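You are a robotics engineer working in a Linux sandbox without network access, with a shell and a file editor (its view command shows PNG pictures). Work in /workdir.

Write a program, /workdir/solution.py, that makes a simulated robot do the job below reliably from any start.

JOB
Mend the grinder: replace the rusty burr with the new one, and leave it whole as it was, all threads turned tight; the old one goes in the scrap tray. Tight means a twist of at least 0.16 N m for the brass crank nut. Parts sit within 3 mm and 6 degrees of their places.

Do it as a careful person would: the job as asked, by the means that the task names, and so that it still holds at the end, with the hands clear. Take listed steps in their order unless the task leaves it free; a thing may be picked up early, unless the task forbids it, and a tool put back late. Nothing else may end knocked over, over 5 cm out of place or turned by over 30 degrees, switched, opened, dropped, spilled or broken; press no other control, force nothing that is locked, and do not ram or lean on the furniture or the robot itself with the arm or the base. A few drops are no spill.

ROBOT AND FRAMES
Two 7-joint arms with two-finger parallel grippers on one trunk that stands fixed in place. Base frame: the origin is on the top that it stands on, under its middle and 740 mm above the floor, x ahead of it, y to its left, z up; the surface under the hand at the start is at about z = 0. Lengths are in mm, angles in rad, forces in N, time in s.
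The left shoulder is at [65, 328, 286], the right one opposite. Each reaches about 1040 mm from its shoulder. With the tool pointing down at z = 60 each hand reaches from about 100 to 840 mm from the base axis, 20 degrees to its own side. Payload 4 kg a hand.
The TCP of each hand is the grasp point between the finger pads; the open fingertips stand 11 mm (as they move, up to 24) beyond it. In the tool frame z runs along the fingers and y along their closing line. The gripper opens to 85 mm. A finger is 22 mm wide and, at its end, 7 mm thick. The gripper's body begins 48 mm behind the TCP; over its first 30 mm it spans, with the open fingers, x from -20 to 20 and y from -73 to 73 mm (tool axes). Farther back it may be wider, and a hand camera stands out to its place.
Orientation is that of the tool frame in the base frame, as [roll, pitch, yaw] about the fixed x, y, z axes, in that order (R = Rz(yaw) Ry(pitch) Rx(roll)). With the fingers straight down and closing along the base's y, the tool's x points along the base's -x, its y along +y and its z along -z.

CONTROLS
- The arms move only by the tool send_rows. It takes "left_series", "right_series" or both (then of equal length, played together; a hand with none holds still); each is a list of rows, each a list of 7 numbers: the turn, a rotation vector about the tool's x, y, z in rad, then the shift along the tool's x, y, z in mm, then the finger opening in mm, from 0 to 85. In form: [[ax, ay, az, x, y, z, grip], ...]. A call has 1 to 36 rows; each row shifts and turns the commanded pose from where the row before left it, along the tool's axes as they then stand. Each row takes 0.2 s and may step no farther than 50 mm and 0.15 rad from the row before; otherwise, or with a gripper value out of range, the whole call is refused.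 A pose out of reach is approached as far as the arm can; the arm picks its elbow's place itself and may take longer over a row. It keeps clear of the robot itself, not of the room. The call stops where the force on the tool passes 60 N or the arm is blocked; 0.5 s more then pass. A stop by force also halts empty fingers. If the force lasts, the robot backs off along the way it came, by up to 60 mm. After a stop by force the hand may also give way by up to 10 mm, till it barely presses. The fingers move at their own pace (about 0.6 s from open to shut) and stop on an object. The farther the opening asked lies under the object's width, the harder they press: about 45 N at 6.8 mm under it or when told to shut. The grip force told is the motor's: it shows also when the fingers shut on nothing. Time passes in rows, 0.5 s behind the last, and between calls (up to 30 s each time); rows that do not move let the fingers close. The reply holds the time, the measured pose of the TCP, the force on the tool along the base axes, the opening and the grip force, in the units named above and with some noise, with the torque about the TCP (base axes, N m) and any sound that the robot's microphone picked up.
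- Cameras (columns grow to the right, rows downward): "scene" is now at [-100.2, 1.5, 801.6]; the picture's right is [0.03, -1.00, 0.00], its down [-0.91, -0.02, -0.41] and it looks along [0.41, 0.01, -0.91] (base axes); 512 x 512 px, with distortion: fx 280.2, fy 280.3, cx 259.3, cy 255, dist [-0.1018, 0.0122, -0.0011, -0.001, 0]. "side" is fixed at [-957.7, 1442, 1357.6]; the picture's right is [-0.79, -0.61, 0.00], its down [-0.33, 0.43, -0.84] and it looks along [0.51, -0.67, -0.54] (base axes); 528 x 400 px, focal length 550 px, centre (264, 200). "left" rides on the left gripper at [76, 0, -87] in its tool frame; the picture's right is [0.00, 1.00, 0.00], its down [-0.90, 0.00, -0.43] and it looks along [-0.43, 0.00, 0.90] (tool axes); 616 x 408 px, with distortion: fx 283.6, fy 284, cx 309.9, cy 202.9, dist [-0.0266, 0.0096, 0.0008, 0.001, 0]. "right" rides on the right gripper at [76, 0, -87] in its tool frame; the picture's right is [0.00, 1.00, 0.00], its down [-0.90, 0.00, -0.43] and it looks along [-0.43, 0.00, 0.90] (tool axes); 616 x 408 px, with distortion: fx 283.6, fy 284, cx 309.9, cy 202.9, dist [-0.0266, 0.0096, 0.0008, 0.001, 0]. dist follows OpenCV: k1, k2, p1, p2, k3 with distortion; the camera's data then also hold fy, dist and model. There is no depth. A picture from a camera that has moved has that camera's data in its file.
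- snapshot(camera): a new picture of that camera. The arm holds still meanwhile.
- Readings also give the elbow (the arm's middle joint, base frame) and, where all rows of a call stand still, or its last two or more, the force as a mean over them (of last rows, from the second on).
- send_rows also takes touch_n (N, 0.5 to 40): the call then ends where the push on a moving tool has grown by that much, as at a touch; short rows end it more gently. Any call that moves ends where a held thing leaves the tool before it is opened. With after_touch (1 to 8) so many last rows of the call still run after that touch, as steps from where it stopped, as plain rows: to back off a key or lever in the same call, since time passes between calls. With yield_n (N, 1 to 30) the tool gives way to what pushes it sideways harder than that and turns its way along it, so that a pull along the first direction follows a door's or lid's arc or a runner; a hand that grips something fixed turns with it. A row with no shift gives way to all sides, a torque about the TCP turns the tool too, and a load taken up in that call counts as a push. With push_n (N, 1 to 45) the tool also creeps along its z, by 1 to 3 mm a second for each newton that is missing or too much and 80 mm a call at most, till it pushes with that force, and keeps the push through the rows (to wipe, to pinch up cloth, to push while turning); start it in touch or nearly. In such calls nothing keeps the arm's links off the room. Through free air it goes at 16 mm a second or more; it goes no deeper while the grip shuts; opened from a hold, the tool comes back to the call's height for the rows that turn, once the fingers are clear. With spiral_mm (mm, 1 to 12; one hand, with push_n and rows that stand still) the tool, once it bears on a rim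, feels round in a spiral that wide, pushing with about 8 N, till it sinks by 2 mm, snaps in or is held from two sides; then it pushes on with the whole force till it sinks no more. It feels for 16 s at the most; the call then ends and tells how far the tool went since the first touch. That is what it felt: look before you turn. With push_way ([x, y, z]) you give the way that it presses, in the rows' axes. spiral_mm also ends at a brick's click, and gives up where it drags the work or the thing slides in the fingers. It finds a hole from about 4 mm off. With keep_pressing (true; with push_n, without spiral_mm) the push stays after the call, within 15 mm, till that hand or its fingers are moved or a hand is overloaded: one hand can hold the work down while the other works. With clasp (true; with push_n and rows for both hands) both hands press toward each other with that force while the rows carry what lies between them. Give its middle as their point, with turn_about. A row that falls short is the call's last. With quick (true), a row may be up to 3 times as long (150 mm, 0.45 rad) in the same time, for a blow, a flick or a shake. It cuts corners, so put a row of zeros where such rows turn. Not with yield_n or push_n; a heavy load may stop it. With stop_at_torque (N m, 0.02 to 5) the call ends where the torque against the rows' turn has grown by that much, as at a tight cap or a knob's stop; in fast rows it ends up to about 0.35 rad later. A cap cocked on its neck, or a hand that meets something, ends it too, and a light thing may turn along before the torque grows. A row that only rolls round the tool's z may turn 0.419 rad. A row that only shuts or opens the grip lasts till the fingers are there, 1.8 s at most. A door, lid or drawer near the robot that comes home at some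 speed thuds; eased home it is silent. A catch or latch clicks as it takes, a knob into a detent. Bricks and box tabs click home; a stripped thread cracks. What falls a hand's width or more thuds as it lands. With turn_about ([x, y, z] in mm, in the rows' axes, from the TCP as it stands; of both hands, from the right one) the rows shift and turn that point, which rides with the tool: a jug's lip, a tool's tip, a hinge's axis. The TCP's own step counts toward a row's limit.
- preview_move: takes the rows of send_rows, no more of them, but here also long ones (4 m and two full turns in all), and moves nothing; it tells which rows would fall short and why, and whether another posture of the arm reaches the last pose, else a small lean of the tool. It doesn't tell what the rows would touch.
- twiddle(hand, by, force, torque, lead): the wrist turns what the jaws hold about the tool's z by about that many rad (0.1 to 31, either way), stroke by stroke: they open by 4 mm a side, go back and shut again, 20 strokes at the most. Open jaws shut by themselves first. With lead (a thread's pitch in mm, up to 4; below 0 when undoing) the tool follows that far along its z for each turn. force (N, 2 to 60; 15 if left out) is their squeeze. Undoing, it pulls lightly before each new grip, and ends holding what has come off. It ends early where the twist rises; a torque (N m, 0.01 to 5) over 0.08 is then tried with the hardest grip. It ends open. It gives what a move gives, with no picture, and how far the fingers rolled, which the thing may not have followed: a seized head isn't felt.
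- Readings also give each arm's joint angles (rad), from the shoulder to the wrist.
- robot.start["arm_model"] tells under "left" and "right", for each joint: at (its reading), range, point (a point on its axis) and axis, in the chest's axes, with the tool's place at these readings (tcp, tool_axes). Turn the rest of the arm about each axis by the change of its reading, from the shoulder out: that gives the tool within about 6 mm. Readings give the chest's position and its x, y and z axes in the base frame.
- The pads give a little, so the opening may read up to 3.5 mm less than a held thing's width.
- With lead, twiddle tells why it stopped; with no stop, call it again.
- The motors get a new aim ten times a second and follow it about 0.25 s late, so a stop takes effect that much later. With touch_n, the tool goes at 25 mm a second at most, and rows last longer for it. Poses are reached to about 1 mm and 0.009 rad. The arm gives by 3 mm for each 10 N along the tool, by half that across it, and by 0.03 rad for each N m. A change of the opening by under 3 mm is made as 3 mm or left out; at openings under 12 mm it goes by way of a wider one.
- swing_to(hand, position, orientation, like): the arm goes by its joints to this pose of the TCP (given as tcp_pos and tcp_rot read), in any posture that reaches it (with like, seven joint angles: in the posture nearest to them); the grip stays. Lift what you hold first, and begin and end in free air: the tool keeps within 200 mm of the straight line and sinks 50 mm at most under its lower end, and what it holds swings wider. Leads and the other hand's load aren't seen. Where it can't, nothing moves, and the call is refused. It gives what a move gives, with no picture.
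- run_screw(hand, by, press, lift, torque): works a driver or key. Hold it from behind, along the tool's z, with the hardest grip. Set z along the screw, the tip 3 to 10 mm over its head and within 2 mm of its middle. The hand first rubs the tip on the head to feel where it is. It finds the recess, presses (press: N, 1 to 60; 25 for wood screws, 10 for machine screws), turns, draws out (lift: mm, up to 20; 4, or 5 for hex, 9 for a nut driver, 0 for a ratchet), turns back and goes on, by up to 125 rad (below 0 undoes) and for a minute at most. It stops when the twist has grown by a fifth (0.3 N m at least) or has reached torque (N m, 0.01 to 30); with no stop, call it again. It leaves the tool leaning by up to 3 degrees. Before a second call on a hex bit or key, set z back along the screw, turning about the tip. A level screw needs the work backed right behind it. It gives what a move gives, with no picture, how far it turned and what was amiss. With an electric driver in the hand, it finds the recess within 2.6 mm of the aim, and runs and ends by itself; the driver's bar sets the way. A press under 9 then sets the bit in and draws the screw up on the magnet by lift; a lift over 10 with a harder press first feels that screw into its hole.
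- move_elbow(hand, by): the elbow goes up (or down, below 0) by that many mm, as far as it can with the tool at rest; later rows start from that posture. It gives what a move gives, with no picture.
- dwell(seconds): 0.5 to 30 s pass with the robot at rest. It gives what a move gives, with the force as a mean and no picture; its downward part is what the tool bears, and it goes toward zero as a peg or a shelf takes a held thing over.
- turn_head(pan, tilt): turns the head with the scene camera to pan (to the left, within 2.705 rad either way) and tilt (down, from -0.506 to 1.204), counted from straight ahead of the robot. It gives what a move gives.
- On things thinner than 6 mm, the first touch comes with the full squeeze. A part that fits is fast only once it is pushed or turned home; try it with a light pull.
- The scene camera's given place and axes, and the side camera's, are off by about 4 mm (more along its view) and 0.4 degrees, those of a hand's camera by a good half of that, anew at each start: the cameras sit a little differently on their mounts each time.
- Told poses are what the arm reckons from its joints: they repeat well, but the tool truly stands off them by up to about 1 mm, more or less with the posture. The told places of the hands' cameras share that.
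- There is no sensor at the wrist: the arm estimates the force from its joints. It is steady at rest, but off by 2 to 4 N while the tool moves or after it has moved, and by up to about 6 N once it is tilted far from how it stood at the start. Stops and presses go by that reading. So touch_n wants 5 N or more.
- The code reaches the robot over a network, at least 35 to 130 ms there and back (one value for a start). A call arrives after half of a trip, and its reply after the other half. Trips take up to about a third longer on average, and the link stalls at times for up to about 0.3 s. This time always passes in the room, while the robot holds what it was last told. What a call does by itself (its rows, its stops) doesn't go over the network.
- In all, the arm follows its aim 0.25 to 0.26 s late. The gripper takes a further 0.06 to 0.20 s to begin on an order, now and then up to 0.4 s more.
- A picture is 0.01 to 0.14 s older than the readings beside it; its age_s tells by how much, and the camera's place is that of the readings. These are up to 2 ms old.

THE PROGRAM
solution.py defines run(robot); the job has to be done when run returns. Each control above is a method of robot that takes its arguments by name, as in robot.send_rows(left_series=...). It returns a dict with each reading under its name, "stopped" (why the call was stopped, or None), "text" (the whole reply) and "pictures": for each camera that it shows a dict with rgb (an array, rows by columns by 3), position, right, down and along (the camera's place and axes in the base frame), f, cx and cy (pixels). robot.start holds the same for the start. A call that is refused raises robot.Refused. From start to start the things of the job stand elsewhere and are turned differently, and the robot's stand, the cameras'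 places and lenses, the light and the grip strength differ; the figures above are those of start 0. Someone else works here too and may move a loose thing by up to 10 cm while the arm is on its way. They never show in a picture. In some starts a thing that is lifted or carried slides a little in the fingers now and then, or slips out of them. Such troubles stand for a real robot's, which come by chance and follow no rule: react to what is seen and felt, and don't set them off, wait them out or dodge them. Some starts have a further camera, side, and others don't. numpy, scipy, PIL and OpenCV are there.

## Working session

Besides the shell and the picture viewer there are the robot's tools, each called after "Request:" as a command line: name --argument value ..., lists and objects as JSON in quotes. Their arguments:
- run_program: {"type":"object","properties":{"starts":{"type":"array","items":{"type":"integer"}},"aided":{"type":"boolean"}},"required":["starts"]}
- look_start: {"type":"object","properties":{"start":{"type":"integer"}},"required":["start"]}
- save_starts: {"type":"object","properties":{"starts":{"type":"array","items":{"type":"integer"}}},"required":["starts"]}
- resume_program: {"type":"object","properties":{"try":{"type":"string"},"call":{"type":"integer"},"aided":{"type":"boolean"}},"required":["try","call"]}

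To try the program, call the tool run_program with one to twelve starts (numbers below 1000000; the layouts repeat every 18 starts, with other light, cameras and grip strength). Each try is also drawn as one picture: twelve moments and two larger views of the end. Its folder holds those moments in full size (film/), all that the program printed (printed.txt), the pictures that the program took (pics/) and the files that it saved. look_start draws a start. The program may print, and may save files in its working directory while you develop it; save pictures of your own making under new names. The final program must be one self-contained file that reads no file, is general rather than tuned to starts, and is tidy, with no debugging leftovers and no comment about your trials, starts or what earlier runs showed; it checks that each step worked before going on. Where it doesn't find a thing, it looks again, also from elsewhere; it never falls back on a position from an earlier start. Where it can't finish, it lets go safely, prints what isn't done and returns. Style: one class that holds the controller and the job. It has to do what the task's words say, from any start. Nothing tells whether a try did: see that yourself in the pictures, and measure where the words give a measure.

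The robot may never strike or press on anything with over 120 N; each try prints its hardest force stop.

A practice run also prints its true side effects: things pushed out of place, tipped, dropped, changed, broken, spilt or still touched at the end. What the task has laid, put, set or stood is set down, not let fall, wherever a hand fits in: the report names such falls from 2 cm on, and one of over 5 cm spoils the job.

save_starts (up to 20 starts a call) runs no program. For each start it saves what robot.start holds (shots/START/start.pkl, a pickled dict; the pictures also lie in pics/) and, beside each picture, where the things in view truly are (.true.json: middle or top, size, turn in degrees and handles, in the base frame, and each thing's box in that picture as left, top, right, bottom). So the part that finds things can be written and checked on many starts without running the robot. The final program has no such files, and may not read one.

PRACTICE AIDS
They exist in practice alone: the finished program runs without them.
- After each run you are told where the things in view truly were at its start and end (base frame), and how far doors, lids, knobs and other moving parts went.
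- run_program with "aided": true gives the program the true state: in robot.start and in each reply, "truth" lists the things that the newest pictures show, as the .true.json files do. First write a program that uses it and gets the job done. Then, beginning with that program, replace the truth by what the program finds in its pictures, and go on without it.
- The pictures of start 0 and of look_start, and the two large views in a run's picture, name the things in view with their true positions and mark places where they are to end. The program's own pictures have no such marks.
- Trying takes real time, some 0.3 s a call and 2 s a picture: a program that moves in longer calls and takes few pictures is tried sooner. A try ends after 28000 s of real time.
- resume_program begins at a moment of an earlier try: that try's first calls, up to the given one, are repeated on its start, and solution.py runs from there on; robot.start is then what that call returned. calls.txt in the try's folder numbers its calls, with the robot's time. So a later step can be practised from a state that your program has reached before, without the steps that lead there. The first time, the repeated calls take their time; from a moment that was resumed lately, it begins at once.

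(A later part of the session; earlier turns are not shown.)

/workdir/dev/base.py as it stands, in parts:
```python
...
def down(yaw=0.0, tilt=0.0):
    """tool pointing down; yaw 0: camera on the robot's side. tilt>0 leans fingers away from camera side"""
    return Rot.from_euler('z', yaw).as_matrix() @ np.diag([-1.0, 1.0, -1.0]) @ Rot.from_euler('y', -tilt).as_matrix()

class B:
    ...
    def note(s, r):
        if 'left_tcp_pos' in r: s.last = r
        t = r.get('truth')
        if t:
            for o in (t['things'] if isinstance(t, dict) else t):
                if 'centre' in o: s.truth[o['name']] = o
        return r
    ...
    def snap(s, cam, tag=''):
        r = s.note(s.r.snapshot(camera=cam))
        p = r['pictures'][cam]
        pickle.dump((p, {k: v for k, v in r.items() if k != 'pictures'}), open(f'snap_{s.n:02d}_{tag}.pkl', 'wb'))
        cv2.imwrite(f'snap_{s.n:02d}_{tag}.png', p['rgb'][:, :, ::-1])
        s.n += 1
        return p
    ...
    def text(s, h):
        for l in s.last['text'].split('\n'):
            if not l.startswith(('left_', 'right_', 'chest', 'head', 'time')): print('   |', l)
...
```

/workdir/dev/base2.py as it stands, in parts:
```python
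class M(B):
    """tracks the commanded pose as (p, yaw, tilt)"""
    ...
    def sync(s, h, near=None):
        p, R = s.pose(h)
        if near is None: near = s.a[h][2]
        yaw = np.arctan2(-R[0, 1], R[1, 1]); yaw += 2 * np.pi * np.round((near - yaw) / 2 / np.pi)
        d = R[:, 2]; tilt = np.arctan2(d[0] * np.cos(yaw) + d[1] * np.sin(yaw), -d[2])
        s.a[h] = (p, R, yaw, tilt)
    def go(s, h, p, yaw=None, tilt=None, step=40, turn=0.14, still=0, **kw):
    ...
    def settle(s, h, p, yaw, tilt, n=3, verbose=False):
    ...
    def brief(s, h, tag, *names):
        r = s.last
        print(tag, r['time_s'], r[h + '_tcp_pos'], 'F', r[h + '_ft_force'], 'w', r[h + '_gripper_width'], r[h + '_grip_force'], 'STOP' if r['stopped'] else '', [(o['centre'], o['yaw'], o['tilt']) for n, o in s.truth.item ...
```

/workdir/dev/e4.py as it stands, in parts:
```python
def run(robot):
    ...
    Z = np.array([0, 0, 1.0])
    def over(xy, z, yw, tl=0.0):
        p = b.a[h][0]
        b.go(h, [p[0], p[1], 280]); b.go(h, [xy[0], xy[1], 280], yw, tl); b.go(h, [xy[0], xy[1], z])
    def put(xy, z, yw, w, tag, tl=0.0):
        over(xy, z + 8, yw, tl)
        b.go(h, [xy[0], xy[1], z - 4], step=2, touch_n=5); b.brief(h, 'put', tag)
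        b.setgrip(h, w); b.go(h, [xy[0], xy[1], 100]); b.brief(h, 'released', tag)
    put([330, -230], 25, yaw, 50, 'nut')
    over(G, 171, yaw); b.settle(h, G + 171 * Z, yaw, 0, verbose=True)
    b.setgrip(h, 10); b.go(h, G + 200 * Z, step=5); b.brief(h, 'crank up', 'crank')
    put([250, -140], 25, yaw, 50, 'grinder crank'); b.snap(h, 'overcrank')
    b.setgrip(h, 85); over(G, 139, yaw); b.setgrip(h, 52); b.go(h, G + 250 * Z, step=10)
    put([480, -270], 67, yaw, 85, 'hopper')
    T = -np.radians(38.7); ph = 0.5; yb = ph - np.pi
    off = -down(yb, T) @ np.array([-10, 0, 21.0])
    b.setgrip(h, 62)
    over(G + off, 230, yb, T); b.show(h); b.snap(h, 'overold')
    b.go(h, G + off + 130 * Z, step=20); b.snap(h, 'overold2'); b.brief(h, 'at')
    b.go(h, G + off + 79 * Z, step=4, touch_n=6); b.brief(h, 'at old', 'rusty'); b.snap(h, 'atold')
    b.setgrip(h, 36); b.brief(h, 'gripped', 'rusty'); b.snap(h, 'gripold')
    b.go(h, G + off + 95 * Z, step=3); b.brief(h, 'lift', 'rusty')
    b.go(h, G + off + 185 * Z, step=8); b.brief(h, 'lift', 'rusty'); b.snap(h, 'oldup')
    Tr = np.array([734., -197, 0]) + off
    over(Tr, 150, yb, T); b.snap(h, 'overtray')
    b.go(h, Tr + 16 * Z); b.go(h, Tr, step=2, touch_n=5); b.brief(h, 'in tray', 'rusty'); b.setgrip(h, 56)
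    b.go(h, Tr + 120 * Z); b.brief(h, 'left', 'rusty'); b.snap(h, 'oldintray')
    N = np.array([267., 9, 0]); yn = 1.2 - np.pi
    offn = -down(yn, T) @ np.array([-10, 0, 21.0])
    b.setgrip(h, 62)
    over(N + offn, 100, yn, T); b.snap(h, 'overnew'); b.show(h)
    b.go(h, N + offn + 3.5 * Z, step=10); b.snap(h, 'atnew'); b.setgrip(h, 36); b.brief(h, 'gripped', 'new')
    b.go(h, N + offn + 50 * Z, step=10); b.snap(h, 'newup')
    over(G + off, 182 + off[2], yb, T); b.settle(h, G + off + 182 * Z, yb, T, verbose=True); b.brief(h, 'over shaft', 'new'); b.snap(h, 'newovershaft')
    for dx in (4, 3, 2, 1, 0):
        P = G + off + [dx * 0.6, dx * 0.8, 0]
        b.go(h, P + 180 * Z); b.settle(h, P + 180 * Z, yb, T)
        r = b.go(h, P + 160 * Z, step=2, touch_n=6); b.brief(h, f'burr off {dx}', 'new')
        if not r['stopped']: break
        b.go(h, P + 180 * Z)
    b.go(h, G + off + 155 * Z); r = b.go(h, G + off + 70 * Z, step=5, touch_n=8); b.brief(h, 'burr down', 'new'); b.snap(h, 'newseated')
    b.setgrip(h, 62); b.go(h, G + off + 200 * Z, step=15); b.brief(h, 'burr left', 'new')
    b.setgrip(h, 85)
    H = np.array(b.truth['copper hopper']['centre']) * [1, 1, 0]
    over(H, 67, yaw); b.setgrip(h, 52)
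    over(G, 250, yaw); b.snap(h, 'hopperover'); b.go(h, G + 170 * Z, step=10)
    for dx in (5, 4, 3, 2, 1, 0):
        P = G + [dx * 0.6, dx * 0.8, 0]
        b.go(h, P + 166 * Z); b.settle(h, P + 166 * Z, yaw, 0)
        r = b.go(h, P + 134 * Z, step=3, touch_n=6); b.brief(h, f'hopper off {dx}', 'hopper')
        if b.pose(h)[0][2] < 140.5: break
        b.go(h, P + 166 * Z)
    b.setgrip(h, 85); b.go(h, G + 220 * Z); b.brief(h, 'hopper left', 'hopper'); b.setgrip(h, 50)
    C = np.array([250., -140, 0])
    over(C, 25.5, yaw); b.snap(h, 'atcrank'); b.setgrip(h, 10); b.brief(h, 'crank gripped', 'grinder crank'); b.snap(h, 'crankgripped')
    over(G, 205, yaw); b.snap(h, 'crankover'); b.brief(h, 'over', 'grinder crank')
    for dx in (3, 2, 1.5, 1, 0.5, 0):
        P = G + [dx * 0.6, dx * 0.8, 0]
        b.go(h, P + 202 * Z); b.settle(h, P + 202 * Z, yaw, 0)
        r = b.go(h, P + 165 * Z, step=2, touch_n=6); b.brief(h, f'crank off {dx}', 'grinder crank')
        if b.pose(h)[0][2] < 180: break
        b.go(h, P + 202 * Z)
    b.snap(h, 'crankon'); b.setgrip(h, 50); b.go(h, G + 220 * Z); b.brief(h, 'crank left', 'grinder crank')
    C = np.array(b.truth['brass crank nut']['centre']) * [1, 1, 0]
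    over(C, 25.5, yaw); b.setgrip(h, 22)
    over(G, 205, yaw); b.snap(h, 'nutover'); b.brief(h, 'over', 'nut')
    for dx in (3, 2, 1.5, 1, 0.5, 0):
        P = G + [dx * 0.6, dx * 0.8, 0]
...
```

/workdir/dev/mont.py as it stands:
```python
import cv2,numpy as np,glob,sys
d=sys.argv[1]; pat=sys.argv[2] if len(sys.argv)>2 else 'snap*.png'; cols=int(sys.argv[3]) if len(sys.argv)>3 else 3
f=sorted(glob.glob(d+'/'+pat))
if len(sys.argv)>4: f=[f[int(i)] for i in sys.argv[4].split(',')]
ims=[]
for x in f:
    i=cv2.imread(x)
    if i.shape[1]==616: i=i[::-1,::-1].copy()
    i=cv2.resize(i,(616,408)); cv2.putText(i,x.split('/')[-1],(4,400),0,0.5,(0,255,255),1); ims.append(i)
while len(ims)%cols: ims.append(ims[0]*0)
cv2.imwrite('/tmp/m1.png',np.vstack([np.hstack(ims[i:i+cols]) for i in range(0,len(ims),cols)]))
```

Request:
resume_program --try "003_start1" --call 35 --aided true

```text
start 1: the program crashed; ended at 428 s after 70 calls; force stops 0; side effects: none; picture: runs/005_start1/film.png
truly, at the start (base frame, mm): spice grinder body middle [476.0, -102.0, 86.0], turned 13.0 degrees; new burr middle [267.0, 9.0, 11.0], turned -152.0 degrees; copper hopper middle [476.0, -102.0, 105.0], turned 13.0 degrees; grinder crank middle [513.0, -94.0, 162.0], turned 13.0 degrees; brass crank nut middle [476.0, -102.0, 166.0], turned 13.0 degrees; rusty burr middle [476.0, -102.0, 86.0], turned 13.0 degrees; scrap tray top [734.0, -197.0, 4.0], turned -17.0 degrees
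truly, at the end (base frame, mm): spice grinder body middle [476.0, -102.0, 86.0], turned 13.0 degrees; new burr middle [267.0, 9.0, 11.0], turned -152.0 degrees; copper hopper middle [481.0, -269.0, 33.0], turned 13.0 degrees; grinder crank middle [287.0, -131.0, 20.0], turned 13.0 degrees; brass crank nut middle [330.0, -230.0, 8.0], turned -51.0 degrees; rusty burr middle [734.0, -195.0, 15.0], turned 14.0 degrees; scrap tray top [734.0, -197.0, 4.0], turned -17.0 degrees; scrap tray middle [734.0, -197.0, 11.0], turned -17.0 degrees
.1, -1.1, -1.7] w 50.0 0.0  [([287.0, -131.0, 20.0], 13.0, 0)]
put 365.8 [480.7, -269.4, 66.7] F [-0.2, 1.0, 0.6] w 58.0 39.5 STOP [([481.0, -269.0, 34.0], 13.0, 1)]
released 368.5 [479.7, -270.2, 99.1] F [1.1, 1.1, 0.0] w 85.2 0.1  [([481.0, -269.0, 33.0], 13.0, 0)]
 t 377.5 right [470.1, -103.8, 228.3] [3.142, -0.672, 0.505] F [2.0, 0.3, 0.3] T [0.0, 0.39, 0.19] w 62.0 g 0.0 q [3.053, -0.164, 2.567, 2.265, 0.698, 0.084, -0.621] stop None
at 380.0 [470.3, -103.8, 151.6] F [3.3, 0.1, -0.5] w 62.0 0.1  []
at old 383.2 [470.2, -104.3, 100.3] F [2.7, 1.1, 2.4] w 62.4 0.1  [([476.0, -102.0, 86.0], 13.0, 0)]
gripped 385.2 [470.5, -105.4, 103.1] F [1.6, -0.2, 6.9] w 42.4 43.8  [([476.0, -102.0, 86.0], 15.0, 0)]
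lift 387.0 [470.6, -105.0, 115.1] F [1.6, -2.2, -1.9] w 42.4 44.2  [([476.0, -102.0, 98.0], 15.0, 0)]
lift 390.0 [470.0, -104.8, 206.5] F [2.8, 0.7, -2.4] w 42.4 43.8  [([475.0, -102.0, 189.0], 15.0, 0)]
in tray 399.7 [729.1, -199.0, 38.4] F [2.0, 0.4, -0.2] w 42.4 43.4 STOP [([734.0, -195.0, 15.0], 14.0, 0)]
left 402.9 [728.8, -198.8, 143.5] F [2.8, 0.6, 0.1] w 55.6 0.0  [([734.0, -195.0, 15.0], 14.0, 0)]
 t 417.6 right [266.7, 4.6, 162.1] [-3.14, -0.674, 1.199] F [1.3, 0.5, -1.0] T [0.08, 0.05, 0.18] w 62.0 g 0.0 q [0.471, 0.251, -0.436, 2.536, -2.759, 0.284, 3.077] stop None
gripped 420.4 [266.8, 6.0, 154.0] F [0.7, 1.0, -0.3] w 35.6 0.2  [([267.0, 9.0, 11.0], -152.0, 0)]
      settle [  -5.17   -4.15 -126.46] [ 0.0113 -0.0114 -0.0045]
Traceback (most recent call last):
  File "solution.py", line 146, in run
    over(G + off, 182 + off[2], yb, T); b.settle(h, G + off + 182 * Z, yb, T, verbose=True); b.brief(h, 'over shaft', 'new'); b.snap(h, 'newovershaft')
                                        ~~~~~~~~^^^^^^^^^^^^^^^^^^^^^^^^^^^^^^^^^^^^^^^^^^^
  File "solution.py", line 103, in settle
    s.note(s.r.send_rows(**{h + '_series': [[float(v) for v in (*(R.T @ w), *(R.T @ e), s.grip[h])]]}))
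           ~~~~~~~~~~~~~^^^^^^^^^^^^^^^^^^^^^^^^^^^^^^^^^^^^^^^^^^^^^^^^^^^^^^^^^^^^^^^^^^^^^^^^^^^^^^
Refused: row 1 steps farther than a row can; nothing moved
```

```bash
cd /workdir; python3 dev/mont.py $(ls -d runs/* | tail -1) 'snap*.png' 3 1,2,3,4,5,6,7,8,9,10,11,12;  cat $(ls -d runs/* | tail -1)/printed.txt | cut -c1-200
```

```text
put 325.8 [330.6, -230.1, 24.9] F [0.1, 1.0, -0.5] w 29.6 44.2 STOP [([330.0, -230.0, 8.0], -51.0, 1)]
released 327.6 [330.1, -230.9, 100.1] F [0.0, 0.2, -1.4] w 50.4 0.1  [([330.0, -230.0, 8.0], -51.0, 0)]
      settle [ 0.6 -0.5  0. ] [ 0.002  -0.0016  0.0003]
      settle [-0.3 -0.2  0. ] [0.0004 0.0001 0.0003]
      settle [ 0.   0.9 -0.1] [0.0004 0.0001 0.0003]
      settle end [-0.3 -0.2 -0.2] [0. 0. 0.]
crank up 337.0 [476.1, -101.9, 200.2] F [2.3, 0.3, -3.0] w 22.8 44.3  [([513.0, -93.0, 191.0], 13.0, 4), ([330.0, -230.0, 8.0], -51.0, 0)]
put 344.2 [250.7, -139.4, 26.6] F [1.2, 0.4, 1.4] w 22.8 44.7 STOP [([287.0, -131.0, 20.0], 13.0, 0)]
released 347.0 [249.4, -140.4, 99.8] F [2.1, -1.1, -1.7] w 50.0 0.0  [([287.0, -131.0, 20.0], 13.0, 0)]
put 365.8 [480.7, -269.4, 66.7] F [-0.2, 1.0, 0.6] w 58.0 39.5 STOP [([481.0, -269.0, 34.0], 13.0, 1)]
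released 368.5 [479.7, -270.2, 99.1] F [1.1, 1.1, 0.0] w 85.2 0.1  [([481.0, -269.0, 33.0], 13.0, 0)]
 t 377.5 right [470.1, -103.8, 228.3] [3.142, -0.672, 0.505] F [2.0, 0.3, 0.3] T [0.0, 0.39, 0.19] w 62.0 g 0.0 q [3.053, -0.164, 2.567, 2.265, 0.698, 0.084, -0.621] stop None
at 380.0 [470.3, -103.8, 151.6] F [3.3, 0.1, -0.5] w 62.0 0.1  []
at old 383.2 [470.2, -104.3, 100.3] F [2.7, 1.1, 2.4] w 62.4 0.1  [([476.0, -102.0, 86.0], 13.0, 0)]
gripped 385.2 [470.5, -105.4, 103.1] F [1.6, -0.2, 6.9] w 42.4 43.8  [([476.0, -102.0, 86.0], 15.0, 0)]
lift 387.0 [470.6, -105.0, 115.1] F [1.6, -2.2, -1.9] w 42.4 44.2  [([476.0, -102.0, 98.0], 15.0, 0)]
lift 390.0 [470.0, -104.8, 206.5] F [2.8, 0.7, -2.4] w 42.4 43.8  [([475.0, -102.0, 189.0], 15.0, 0)]
in tray 399.7 [729.1, -199.0, 38.4] F [2.0, 0.4, -0.2] w 42.4 43.4 STOP [([734.0, -195.0, 15.0], 14.0, 0)]
left 402.9 [728.8, -198.8, 143.5] F [2.8, 0.6, 0.1] w 55.6 0.0  [([734.0, -195.0, 15.0], 14.0, 0)]
 t 417.6 right [266.7, 4.6, 162.1] [-3.14, -0.674, 1.199] F [1.3, 0.5, -1.0] T [0.08, 0.05, 0.18] w 62.0 g 0.0 q [0.471, 0.251, -0.436, 2.536, -2.759, 0.284, 3.077] stop None
gripped 420.4 [266.8, 6.0, 154.0] F [0.7, 1.0, -0.3] w 35.6 0.2  [([267.0, 9.0, 11.0], -152.0, 0)]
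      settle [  -5.17   -4.15 -126.46] [ 0.0113 -0.0114 -0.0045]
Traceback (most recent call last):
  File "solution.py", line 146, in run
    over(G + off, 182 + off[2], yb, T); b.settle(h, G + off + 182 * Z, yb, T, verbose=True); b.brief(h, 'over shaft', 'new'); b.snap(h, 'newovershaft')
                                        ~~~~~~~~^^^^^^^^^^^^^^^^^^^^^^^^^^^^^^^^^^^^^^^^^^^
  File "solution.py", line 103, in settle
    s.note(s.r.send_rows(**{h + '_series': [[float(v) for v in (*(R.T @ w), *(R.T @ e), s.grip[h])]]}))
           ~~~~~~~~~~~~~^^^^^^^^^^^^^^^^^^^^^^^^^^^^^^^^^^^^^^^^^^^^^^^^^^^^^^^^^^^^^^^^^^^^^^^^^^^^^^
Refused: row 1 steps farther than a row can; nothing movedTraceback (most recent call last):
  File "/workdir/dev/mont.py", line 4, in <module>
    if len(sys.argv)>4: f=[f[int(i)] for i in sys.argv[4].split(',')]
                           ~^^^^^^^^
IndexError: list index out of range
```

View /tmp/m1.png

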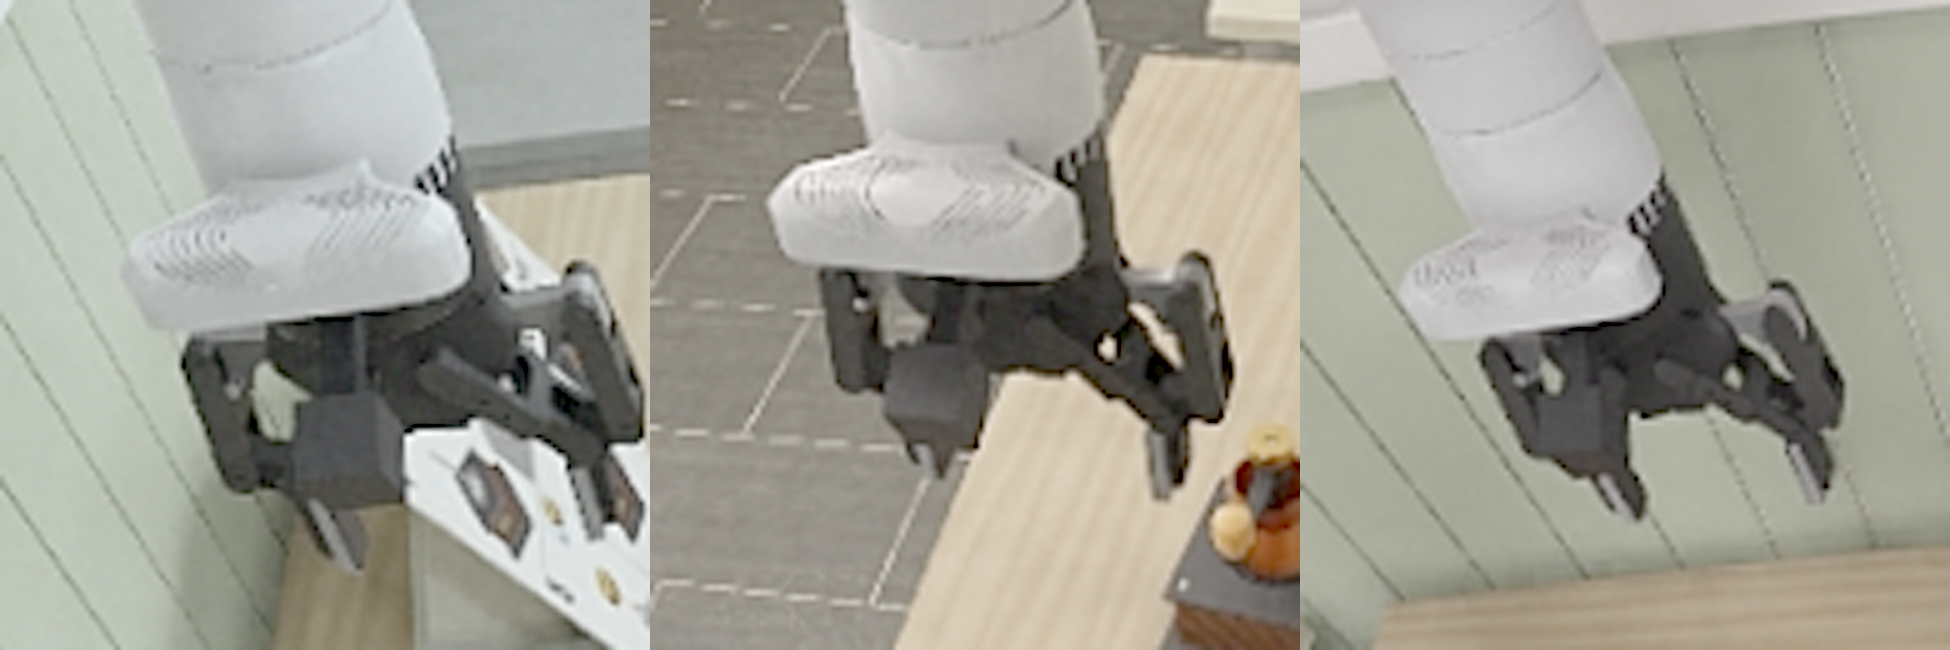

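```bash
cd /workdir; python3 dev/mont.py $(ls -d runs/* | tail -1) 'snap*.png' 3 0,1,2,3,4,5,6,7,8
```

```text
(no output)
```

View /tmp/m1.png

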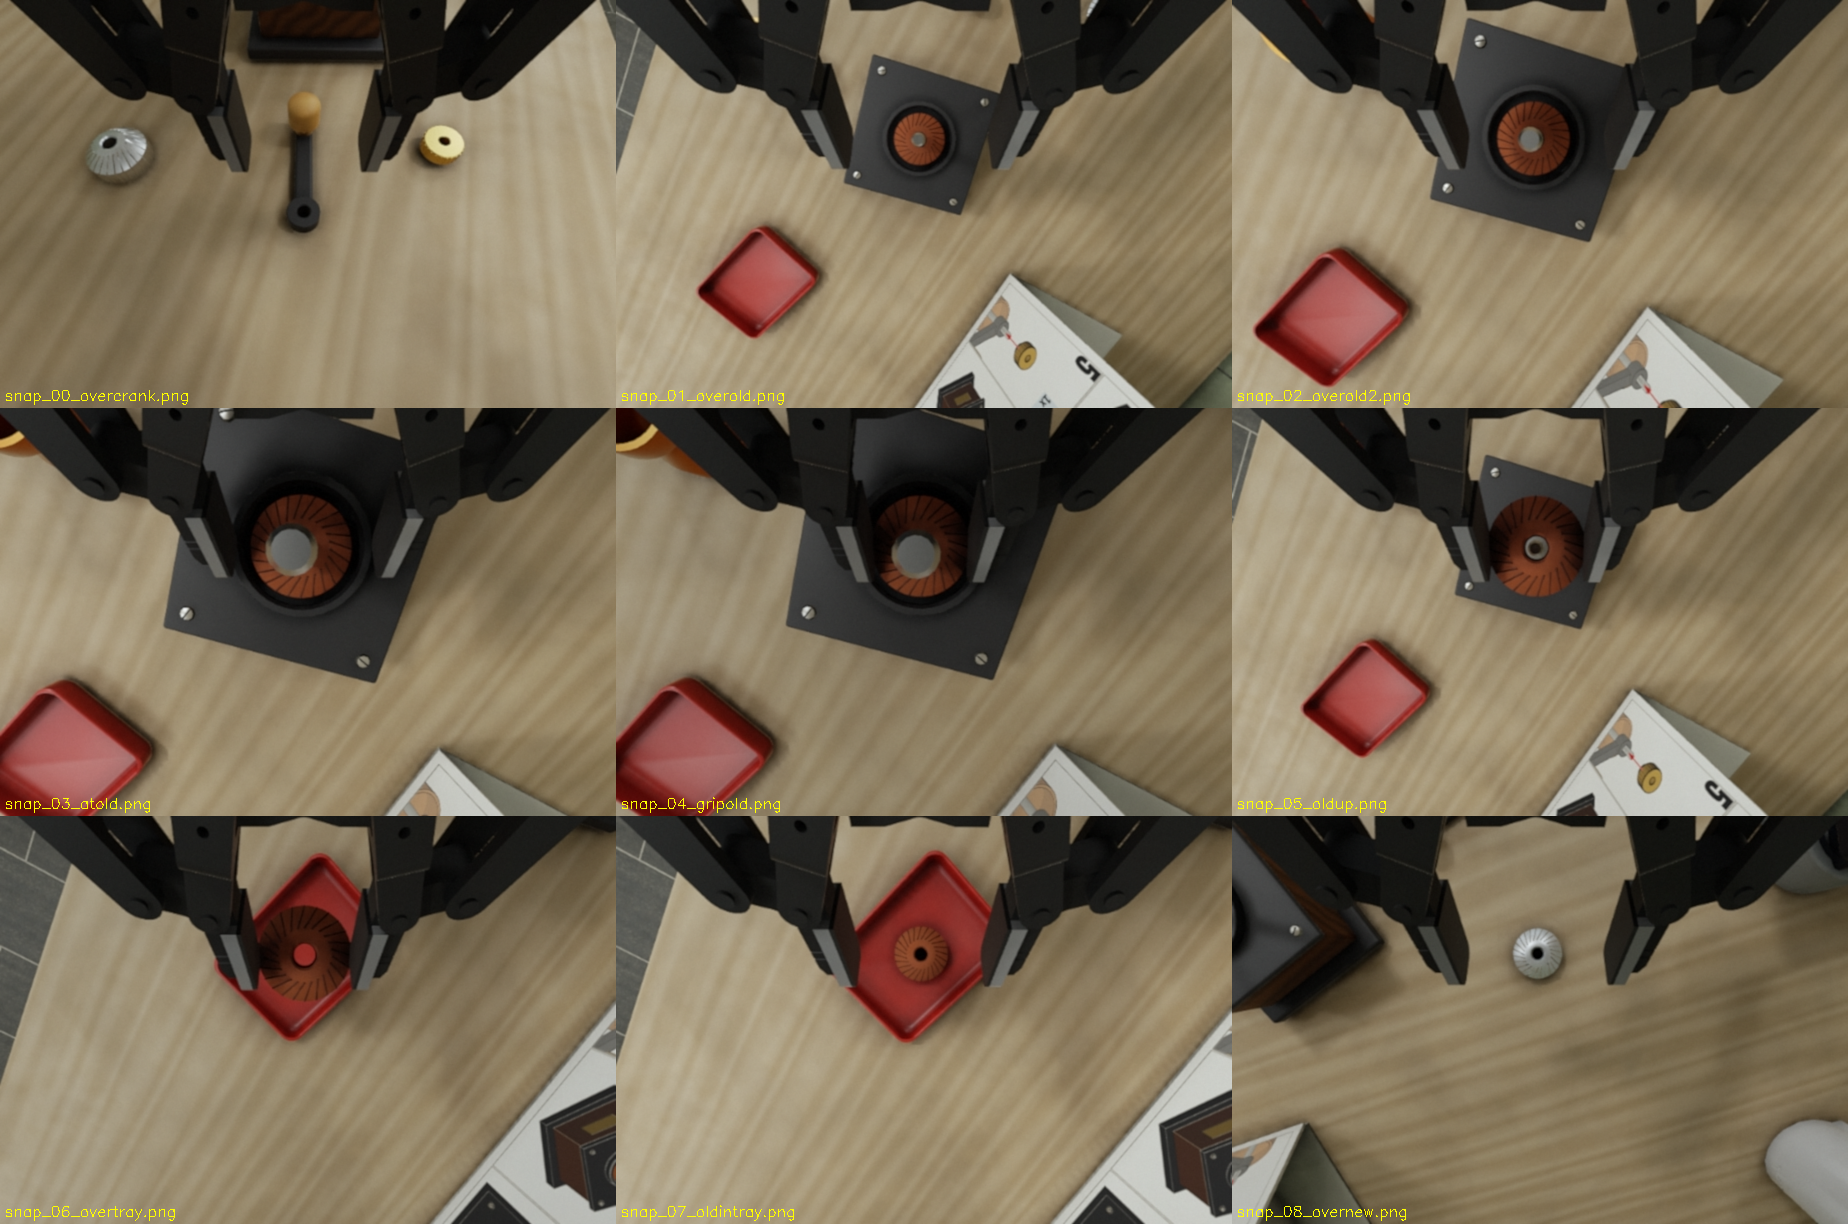

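```bash
cd /workdir; cat > dev/cam.py <<'EOF'
import numpy as np, cv2, pickle
def proj(p, X):
    X = np.asarray(X, float) - p['position']
    z = X @ p['along']; x = X @ p['right'] / z; y = X @ p['down'] / z
    k1, k2, p1, p2, k3 = p.get('dist', np.zeros(5)); r2 = x * x + y * y
    g = 1 + k1 * r2 + k2 * r2 * r2 + k3 * r2 ** 3
    u = p['f'] * (x * g + 2 * p1 * x * y + p2 * (r2 + 2 * x * x)) + p['cx']
    v = p.get('fy', p['f']) * (y * g + p1 * (r2 + 2 * y * y) + 2 * p2 * x * y) + p['cy']
    return np.stack([u, v], -1)
def rect(p, xs, ys, z):
    X = np.stack(np.broadcast_arrays(xs[:, None], ys[None, :], z), -1)
    uv = proj(p, X).astype(np.float32)
    return cv2.remap(p['rgb'], uv[..., 0], uv[..., 1], cv2.INTER_CUBIC)
EOF
python3 -c "
import sys; sys.path.insert(0,'dev')
from cam import *
ims=[]
for i in range(18):
    s=pickle.load(open(f'shots/{i}/start.pkl','rb'))
    im=rect(s['pictures']['scene'],np.arange(1100,-100,-3.5),np.arange(560,-560,-3.5),0)[:,:,::-1].copy()
    for y in (-400,0,400): cv2.line(im,(int((560-y)/3.5),0),(int((560-y)/3.5),400),(255,255,0),1)
    cv2.putText(im,str(i),(3,20),0,0.7,(0,255,255),2); ims.append(im)
cv2.imwrite('/tmp/m1.png',np.vstack([np.hstack(ims[i:i+6]) for i in (0,6,12)]))
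"
```

```text
(no output)
```

View /tmp/m1.png

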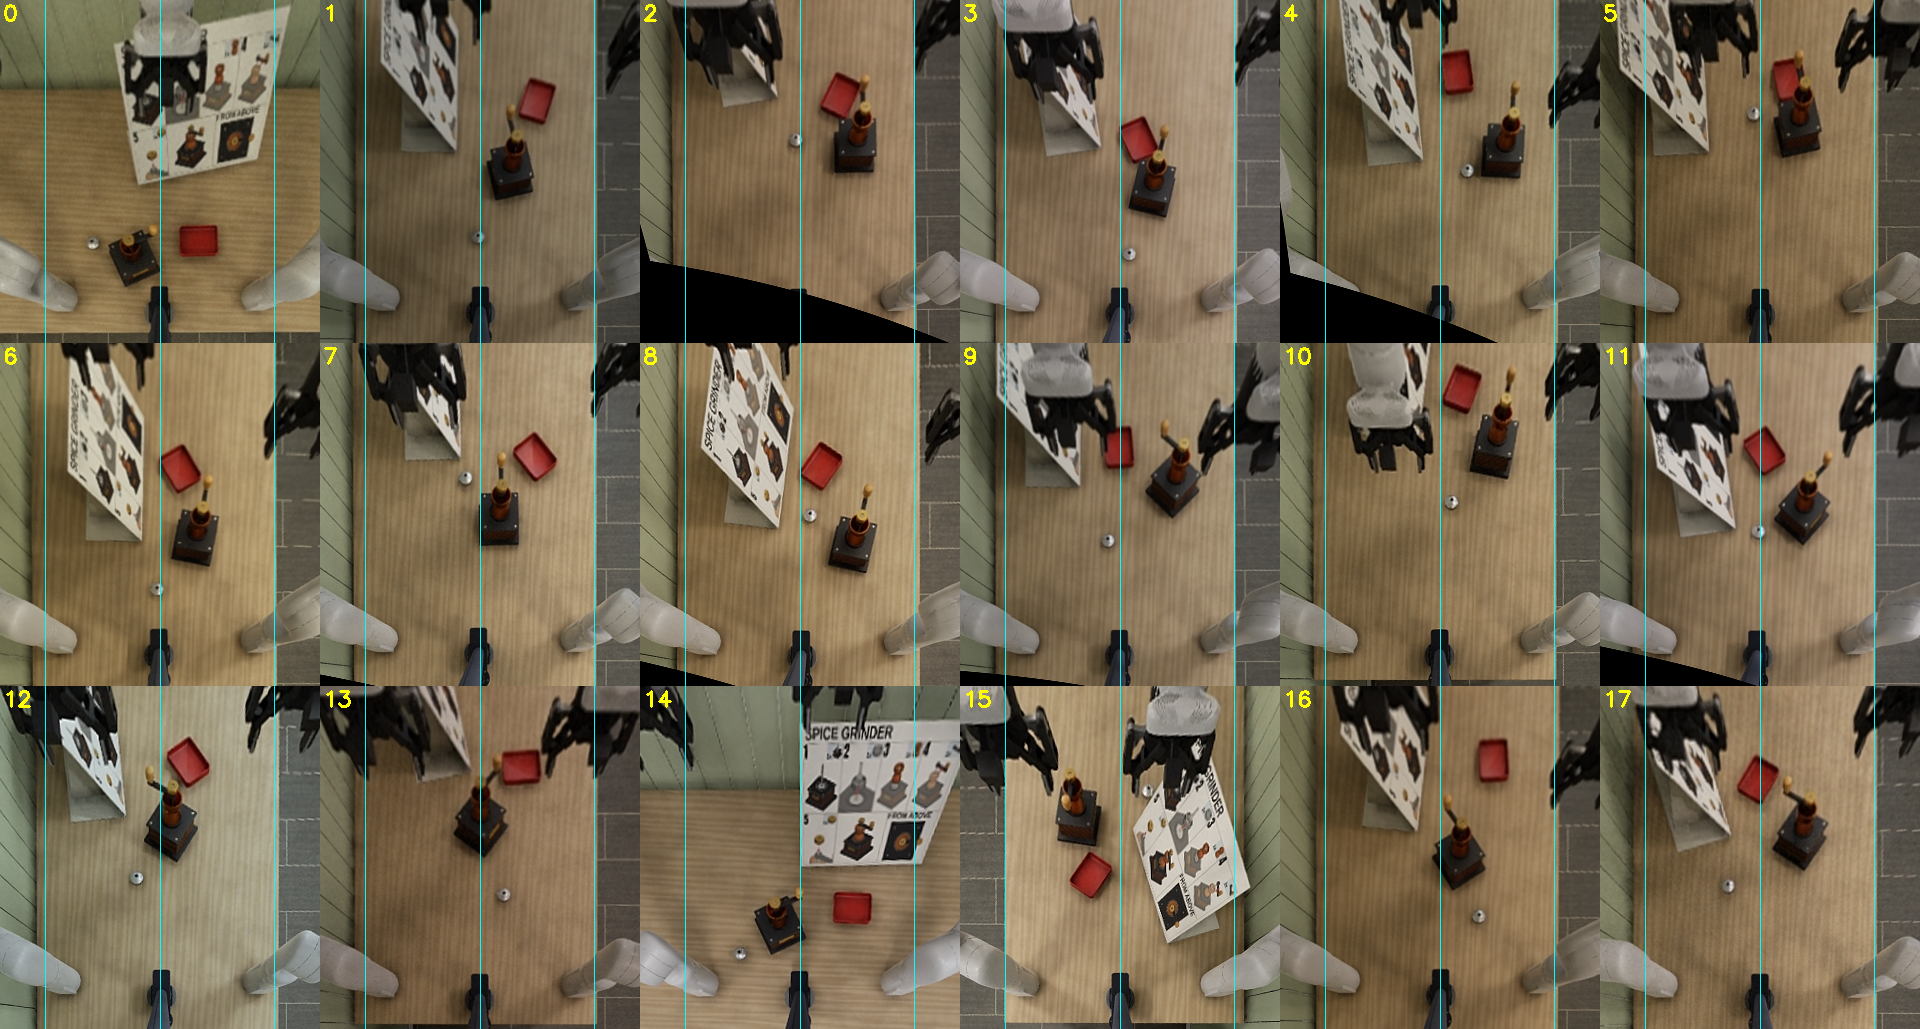

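```bash
cd /workdir; cat > dev/e5.py <<'EOF'
def run(robot):
    b = M(robot); Z = np.array([0, 0, 1.0])
    def swing(h, p, yaw, tilt, like):
        r = b.note(robot.swing_to(hand=h, position=[float(v) for v in p], orientation=Rot.from_matrix(down(yaw, tilt)).as_euler('xyz').tolist(), like=like))
        b.sync(h, yaw); info(h, 'swing'); b.text(h)
    def info(h, tag):
        r = b.last; print(tag, r['time_s'], h, r[h + '_tcp_pos'], 'q', np.round(r[h + '_joint angles'], 2), 'el', r[h + '_elbow'], r['stopped'])
    for h, s in (('left', 1), ('right', -1)):
        swing(h, [540, 265 * s, 680], -0.12 * s, 0.8, [0.12, 0.1, 0, 0.9, 0, 1.3, 1.57])
    b.note(robot.turn_head(pan=0, tilt=1.0)); b.snap('scene', 'scene')
    G = np.array(b.truth['spice grinder body']['centre']) * [1, 1, 0]
    h, s = ('left', 1) if G[1] > 30 else ('right', -1)
    swing(h, G + 330 * Z, 0, 0, [-0.3, 0.6, -1.0, 1.5, 0.5, 1.5, 2.0])
    rows = b.rows(h, G + 230 * Z, down(0), 500, 3)
    r = robot.preview_move(**{h + '_series': rows}); print({k: v for k, v in r.items() if k != 'truth'})
    rows = b.rows(h, G + [600, 0, 230], down(0), 200, 3)
    r = robot.preview_move(**{h + '_series': rows}); print(r['text'])
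    for yaw in (0, 1.5, 3, 4.5):
        b.go(h, G + 230 * Z, s * yaw, 0, turn=0.14); info(h, f'yaw {yaw}')
    for yaw in (4.5, 3.7, 3, 2.2, 1.5, 0.7, 0):
        b.go(h, G + 230 * Z, s * yaw, -0.675); info(h, f'tilted yaw {yaw}')
EOF
cat dev/base.py dev/base2.py dev/e5.py > solution.py
```

```text
(no output)
```

Request:
run_program --starts '[1,0]' --aided true

```text
start 1: the program ran to its end; ended at 38 s after 18 calls; force stops 0; side effects: none; picture: runs/006_start1/film.png
truly, at the start (base frame, mm): spice grinder body middle [476.0, -102.0, 86.0], turned 13.0 degrees; new burr middle [267.0, 9.0, 11.0], turned -152.0 degrees; copper hopper middle [476.0, -102.0, 105.0], turned 13.0 degrees; grinder crank middle [513.0, -94.0, 162.0], turned 13.0 degrees; brass crank nut middle [476.0, -102.0, 166.0], turned 13.0 degrees; rusty burr middle [476.0, -102.0, 86.0], turned 13.0 degrees; scrap tray top [734.0, -197.0, 4.0], turned -17.0 degrees
truly, at the end (base frame, mm): spice grinder body middle [476.0, -102.0, 86.0], turned 13.0 degrees; new burr middle [267.0, 9.0, 11.0], turned -152.0 degrees; copper hopper middle [476.0, -102.0, 105.0], turned 13.0 degrees; grinder crank middle [513.0, -94.0, 162.0], turned 13.0 degrees; brass crank nut middle [476.0, -102.0, 166.0], turned 13.0 degrees; rusty burr middle [476.0, -102.0, 86.0], turned 13.0 degrees; scrap tray top [734.0, -197.0, 4.0], turned -17.0 degrees; scrap tray middle [734.0, -197.0, 11.0], turned -17.0 degrees; spice grinder leaflet middle [780.0, 176.0, 133.0], turned -1.0 degrees
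swing 4.1 left [540.1, 264.6, 679.9] q [-0.89  0.15 -1.35  0.87  0.35  1.44  2.96] el [88.1, 381.0, 703.0] None
swing 12.0 right [540.2, -265.1, 679.9] q [-0.87  0.15 -1.33  0.87  0.35  1.44  2.96] el [88.9, -380.0, 702.9] None
swing 16.0 right [476.2, -101.9, 329.2] q [-0.07  0.6  -1.08  1.26  0.52  1.57  2.22] el [291.9, -356.0, 636.1] None
{'stopped': None, 'text': 'every row is in reach', 'every row is in reach': '', 'pictures': {}}
right hand would fall short: row 2, 3, 4 (row 2: joint 4 at its end (1 is at the shoulder); short by 95.0 mm and 0.0 rad; no clear posture reaches the last pose from here)
yaw 0 17.3 right [475.4, -101.6, 230.4] q [-0.09  0.67 -1.03  1.49  0.59  1.31  2.14] el [317.1, -361.0, 618.2] None
yaw 1.5 20.0 right [476.1, -102.2, 231.0] q [ 0.09  0.55 -0.66  1.5   0.35  1.22  0.84] el [275.0, -318.0, 647.0] None
yaw 3 22.8 right [476.1, -102.0, 230.8] q [ 0.31  0.48 -0.28  1.51  0.14  1.18 -0.48] el [244.1, -276.0, 660.0] None
yaw 4.5 25.5 right [475.6, -101.7, 230.8] q [ 0.55  0.45  0.08  1.53 -0.04  1.16 -1.83] el [218.9, -238.2, 664.0] None
tilted yaw 4.5 27.2 right [475.6, -101.7, 231.1] q [ 0.96  0.71  0.22  1.3   0.43  1.52 -2.23] el [224.0, -108.0, 604.0] None
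tilted yaw 3.7 28.9 right [476.1, -101.7, 231.1] q [ 1.    0.42  0.11  1.84  0.79  0.97 -1.95] el [157.0, -188.9, 669.9] None
tilted yaw 3 30.7 right [475.2, -102.2, 230.3] q [ 0.81  0.19  0.1   2.19  1.12  0.37 -1.56] el [120.0, -274.1, 699.0] None
tilted yaw 2.2 33.0 right [475.7, -101.9, 231.2] q [-0.7   0.54 -1.28  2.13  0.68  0.27 -0.04] el [214.9, -472.9, 650.3] None
tilted yaw 1.5 34.8 right [476.1, -102.3, 231.0] q [-0.68  1.1  -1.6   1.75  0.67  0.97  0.73] el [342.2, -571.8, 482.8] None
tilted yaw 0.7 36.5 right [476.3, -102.1, 230.5] q [-0.33  1.29 -1.66  1.21  0.65  1.68  1.43] el [437.0, -471.9, 409.9] None
tilted yaw 0 38.3 right [476.5, -102.5, 231.0] q [ 0.06  1.14 -1.11  0.79  0.46  2.05  2.28] el [440.0, -317.9, 466.0] None

start 0: the program ran to its end; ended at 37 s after 18 calls; force stops 0; side effects: none; picture: runs/006_start0/film.png
truly, at the start (base frame, mm): spice grinder body middle [184.0, 84.0, 86.0], turned -66.0 degrees; new burr middle [249.0, 229.0, 11.0], turned -115.0 degrees; copper hopper middle [184.0, 84.0, 105.0], turned -66.0 degrees; grinder crank middle [199.0, 49.0, 162.0], turned -66.0 degrees; brass crank nut middle [184.0, 84.0, 166.0], turned -66.0 degrees; rusty burr middle [184.0, 84.0, 86.0], turned -66.0 degrees; scrap tray top [251.0, -134.0, 4.0], turned -89.0 degrees; spice grinder leaflet middle [588.0, -113.0, 133.0], turned -78.0 degrees; scrap tray middle [251.0, -134.0, 11.0], turned -89.0 degrees
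truly, at the end (base frame, mm): spice grinder body middle [184.0, 84.0, 86.0], turned -66.0 degrees; new burr middle [249.0, 229.0, 11.0], turned -115.0 degrees; copper hopper middle [184.0, 84.0, 105.0], turned -66.0 degrees; grinder crank middle [199.0, 49.0, 162.0], turned -66.0 degrees; brass crank nut middle [184.0, 84.0, 166.0], turned -66.0 degrees; scrap tray top [251.0, -134.0, 4.0], turned -89.0 degrees; scrap tray middle [251.0, -134.0, 11.0], turned -89.0 degrees
swing 8.1 left [540.0, 265.4, 680.2] q [-0.88  0.15 -1.34  0.87  0.34  1.45  2.97] el [88.9, 381.1, 703.0] None
swing 13.1 right [539.8, -264.9, 680.1] q [-0.87  0.14 -1.31  0.87  0.33  1.44  2.98] el [86.0, -376.9, 703.1] None
swing 18.1 left [183.8, 84.0, 330.1] q [ 0.2  -0.09 -0.81  1.84 -0.07  1.36  2.15] el [19.9, 344.8, 705.2] None
{'stopped': None, 'text': 'every row is in reach', 'every row is in reach': '', 'pictures': {}}
left hand would fall short: row 4 (row 4: joint 4 at its end (1 is at the shoulder); short by 84.0 mm and 0.0 rad; no clear posture reaches the last pose from here; it does with the tool turned by [0.0, -0.524, 0.0] rad about the base axes)
yaw 0 19.6 left [184.1, 84.0, 229.2] q [ 0.26  0.07 -0.87  2.09  0.06  1.01  1.98] el [86.9, 330.9, 705.9] None
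yaw 1.5 22.5 left [184.6, 84.1, 229.9] q [ 0.38  0.06 -0.75  2.09  0.05  1.02  0.49] el [82.1, 329.3, 705.9] None
yaw 3 25.3 left [184.5, 84.3, 229.5] q [ 0.47  0.05 -0.65  2.09  0.03  1.01 -0.99] el [78.9, 327.8, 706.0] None
yaw 4.5 28.1 left [184.6, 84.6, 229.4] q [ 0.54  0.04 -0.57  2.1   0.03  1.01 -2.49] el [76.2, 328.0, 706.0] None
tilted yaw 4.5 29.7 left [184.3, 83.9, 230.3] q [ 1.1   0.51 -0.4   1.73  0.35  1.62 -2.99] el [156.9, 150.1, 654.1] None
tilted yaw 3.7 31.5 left [184.5, 84.7, 230.2] q [ 1.28  0.34 -0.51  2.02  0.63  1.4  -2.66] el [105.0, 199.0, 683.0] None
tilted yaw 3 33.3 left [184.7, 84.6, 229.7] q [ 1.26  0.08 -0.64  2.35  0.84  1.07 -2.3 ] el [75.8, 302.9, 706.2] None
tilted yaw 2.2 34.8 left [184.9, 84.4, 229.9] q [ 0.99 -0.19 -0.68  2.53  0.88  0.64 -1.81] el [20.1, 405.0, 697.9] None
tilted yaw 1.5 35.6 left [184.8, 83.7, 230.1] q [ 0.92 -0.21 -0.72  2.53  0.86  0.61 -1.77] el [10.2, 407.0, 696.9] None
tilted yaw 0.7 36.4 left [184.8, 83.7, 230.0] q [ 0.79 -0.24 -0.8   2.53  0.82  0.56 -1.68] el [-7.9, 409.8, 693.1] None
tilted yaw 0 37.3 left [184.1, 82.9, 231.1] q [ 0.65 -0.29 -0.87  2.53  0.72  0.5  -1.55] el [-33.9, 412.1, 687.9] None
```

```bash
cd /workdir; ls -l --time-style=full-iso $(ls -d runs/* | tail -2 | sed 's/$/\/printed.txt/'); cat $(ls -d runs/* | tail -1)/printed.txt | head -14 | cut -c1-400
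```

```text
-rw-r--r-- 1 agent agent 1975 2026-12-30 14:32:33.359463016 +0000 runs/006_start0/printed.txt
-rw-r--r-- 1 agent agent 1963 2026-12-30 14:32:34.159463045 +0000 runs/006_start1/printed.txt
swing 4.1 left [540.1, 264.6, 679.9] q [-0.89  0.15 -1.35  0.87  0.35  1.44  2.96] el [88.1, 381.0, 703.0] None
swing 12.0 right [540.2, -265.1, 679.9] q [-0.87  0.15 -1.33  0.87  0.35  1.44  2.96] el [88.9, -380.0, 702.9] None
swing 16.0 right [476.2, -101.9, 329.2] q [-0.07  0.6  -1.08  1.26  0.52  1.57  2.22] el [291.9, -356.0, 636.1] None
{'stopped': None, 'text': 'every row is in reach', 'every row is in reach': '', 'pictures': {}}
right hand would fall short: row 2, 3, 4 (row 2: joint 4 at its end (1 is at the shoulder); short by 95.0 mm and 0.0 rad; no clear posture reaches the last pose from here)
yaw 0 17.3 right [475.4, -101.6, 230.4] q [-0.09  0.67 -1.03  1.49  0.59  1.31  2.14] el [317.1, -361.0, 618.2] None
yaw 1.5 20.0 right [476.1, -102.2, 231.0] q [ 0.09  0.55 -0.66  1.5   0.35  1.22  0.84] el [275.0, -318.0, 647.0] None
yaw 3 22.8 right [476.1, -102.0, 230.8] q [ 0.31  0.48 -0.28  1.51  0.14  1.18 -0.48] el [244.1, -276.0, 660.0] None
yaw 4.5 25.5 right [475.6, -101.7, 230.8] q [ 0.55  0.45  0.08  1.53 -0.04  1.16 -1.83] el [218.9, -238.2, 664.0] None
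tilted yaw 4.5 27.2 right [475.6, -101.7, 231.1] q [ 0.96  0.71  0.22  1.3   0.43  1.52 -2.23] el [224.0, -108.0, 604.0] None
tilted yaw 3.7 28.9 right [476.1, -101.7, 231.1] q [ 1.    0.42  0.11  1.84  0.79  0.97 -1.95] el [157.0, -188.9, 669.9] None
tilted yaw 3 30.7 right [475.2, -102.2, 230.3] q [ 0.81  0.19  0.1   2.19  1.12  0.37 -1.56] el [120.0, -274.1, 699.0] None
tilted yaw 2.2 33.0 right [475.7, -101.9, 231.2] q [-0.7   0.54 -1.28  2.13  0.68  0.27 -0.04] el [214.9, -472.9, 650.3] None
tilted yaw 1.5 34.8 right [476.1, -102.3, 231.0] q [-0.68  1.1  -1.6   1.75  0.67  0.97  0.73] el [342.2, -571.8, 482.8] None
```

```bash
cd /workdir; python3 - <<'EOF'
s=open('dev/e4.py').read()
s=s.replace("""    put([330, -230], 25, yaw, 50, 'nut')""","""    b.go(h, G + 330 * Z)
    b.note(robot.swing_to(hand=h, position=[476, -102, 330], orientation=Rot.from_matrix(down(yaw)).as_euler('xyz').tolist(), like=[0.2, 0.5, -0.5, 1.3, 0.2, 1.4, 2.4])); b.sync(h)
    put([330, -230], 25, yaw, 50, 'nut')""")
s=s.replace("ph = 0.5; yb = ph - np.pi","ph = 1.4; yb = ph - np.pi").replace("yn = 1.2 - np.pi","yn = 2.15 - np.pi").replace("79 * Z","82 * Z")
s=s.replace("put([250, -140]","put([230, -160]").replace("C = np.array([250., -140, 0])","C = np.array([230., -160, 0])")
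s=s.replace("over(Tr, 150, yb, T)","Tr = np.array([734., -197, 0]) - down(0.3 - np.pi, T) @ np.array([-10, 0, 21.0]); over(Tr, 150, 0.3 - np.pi, T)")
s=s.replace("N + offn + 3.5 * Z","N + offn + 7 * Z").replace("182 * Z","186 * Z").replace("182 + off","186 + off").replace("P + 180 * Z","P + 184 * Z").replace("P + 160 * Z","P + 165 * Z")
s+="""    b.go(h, G + 202 * Z); b.settle(h, G + 202 * Z, yaw, 0)
    r = b.go(h, G + 185 * Z, step=1, touch_n=6); b.brief(h, 'nut on', 'nut'); b.snap(h, 'nuton')
"""
open('dev/e4.py','w').write(s)
EOF
cat dev/base.py dev/base2.py dev/e4.py > solution.py
```

```text
(no output)
```

Request:
resume_program --try "003_start1" --call 35 --aided true

```text
start 1: the program crashed; ended at 321 s after 2 calls; force stops 0; side effects: sm nut is still touched; picture: runs/007_start1/film.png
truly, at the start (base frame, mm): spice grinder body middle [476.0, -102.0, 86.0], turned 13.0 degrees; new burr middle [267.0, 9.0, 11.0], turned -152.0 degrees; copper hopper middle [476.0, -102.0, 105.0], turned 13.0 degrees; grinder crank middle [513.0, -94.0, 162.0], turned 13.0 degrees; brass crank nut middle [476.0, -102.0, 166.0], turned 13.0 degrees; rusty burr middle [476.0, -102.0, 86.0], turned 13.0 degrees; scrap tray top [734.0, -197.0, 4.0], turned -17.0 degrees
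truly, at the end (base frame, mm): spice grinder body middle [476.0, -102.0, 86.0], turned 13.0 degrees; new burr middle [267.0, 9.0, 11.0], turned -152.0 degrees; copper hopper middle [476.0, -102.0, 105.0], turned 13.0 degrees; grinder crank middle [513.0, -94.0, 162.0], turned 13.0 degrees; brass crank nut middle [475.0, -101.0, 313.0], turned -56.0 degrees; rusty burr middle [476.0, -102.0, 86.0], turned 13.0 degrees; scrap tray top [734.0, -197.0, 4.0], turned -17.0 degrees; scrap tray middle [734.0, -197.0, 11.0], turned -17.0 degrees
Traceback (most recent call last):
  File "solution.py", line 122, in run
    b.note(robot.swing_to(hand=h, position=[476, -102, 330], orientation=Rot.from_matrix(down(yaw)).as_euler('xyz').tolist(), like=[0.2, 0.5, -0.5, 1.3, 0.2, 1.4, 2.4])); b.sync(h)
           ~~~~~~~~~~~~~~^^^^^^^^^^^^^^^^^^^^^^^^^^^^^^^^^^^^^^^^^^^^^^^^^^^^^^^^^^^^^^^^^^^^^^^^^^^^^^^^^^^^^^^^^^^^^^^^^^^^^^^^^^^^^^^^^^^^^^^^^^^^^^^^^^^^^^^^^^^^^^^
Refused: it found no way there; nothing moved
```

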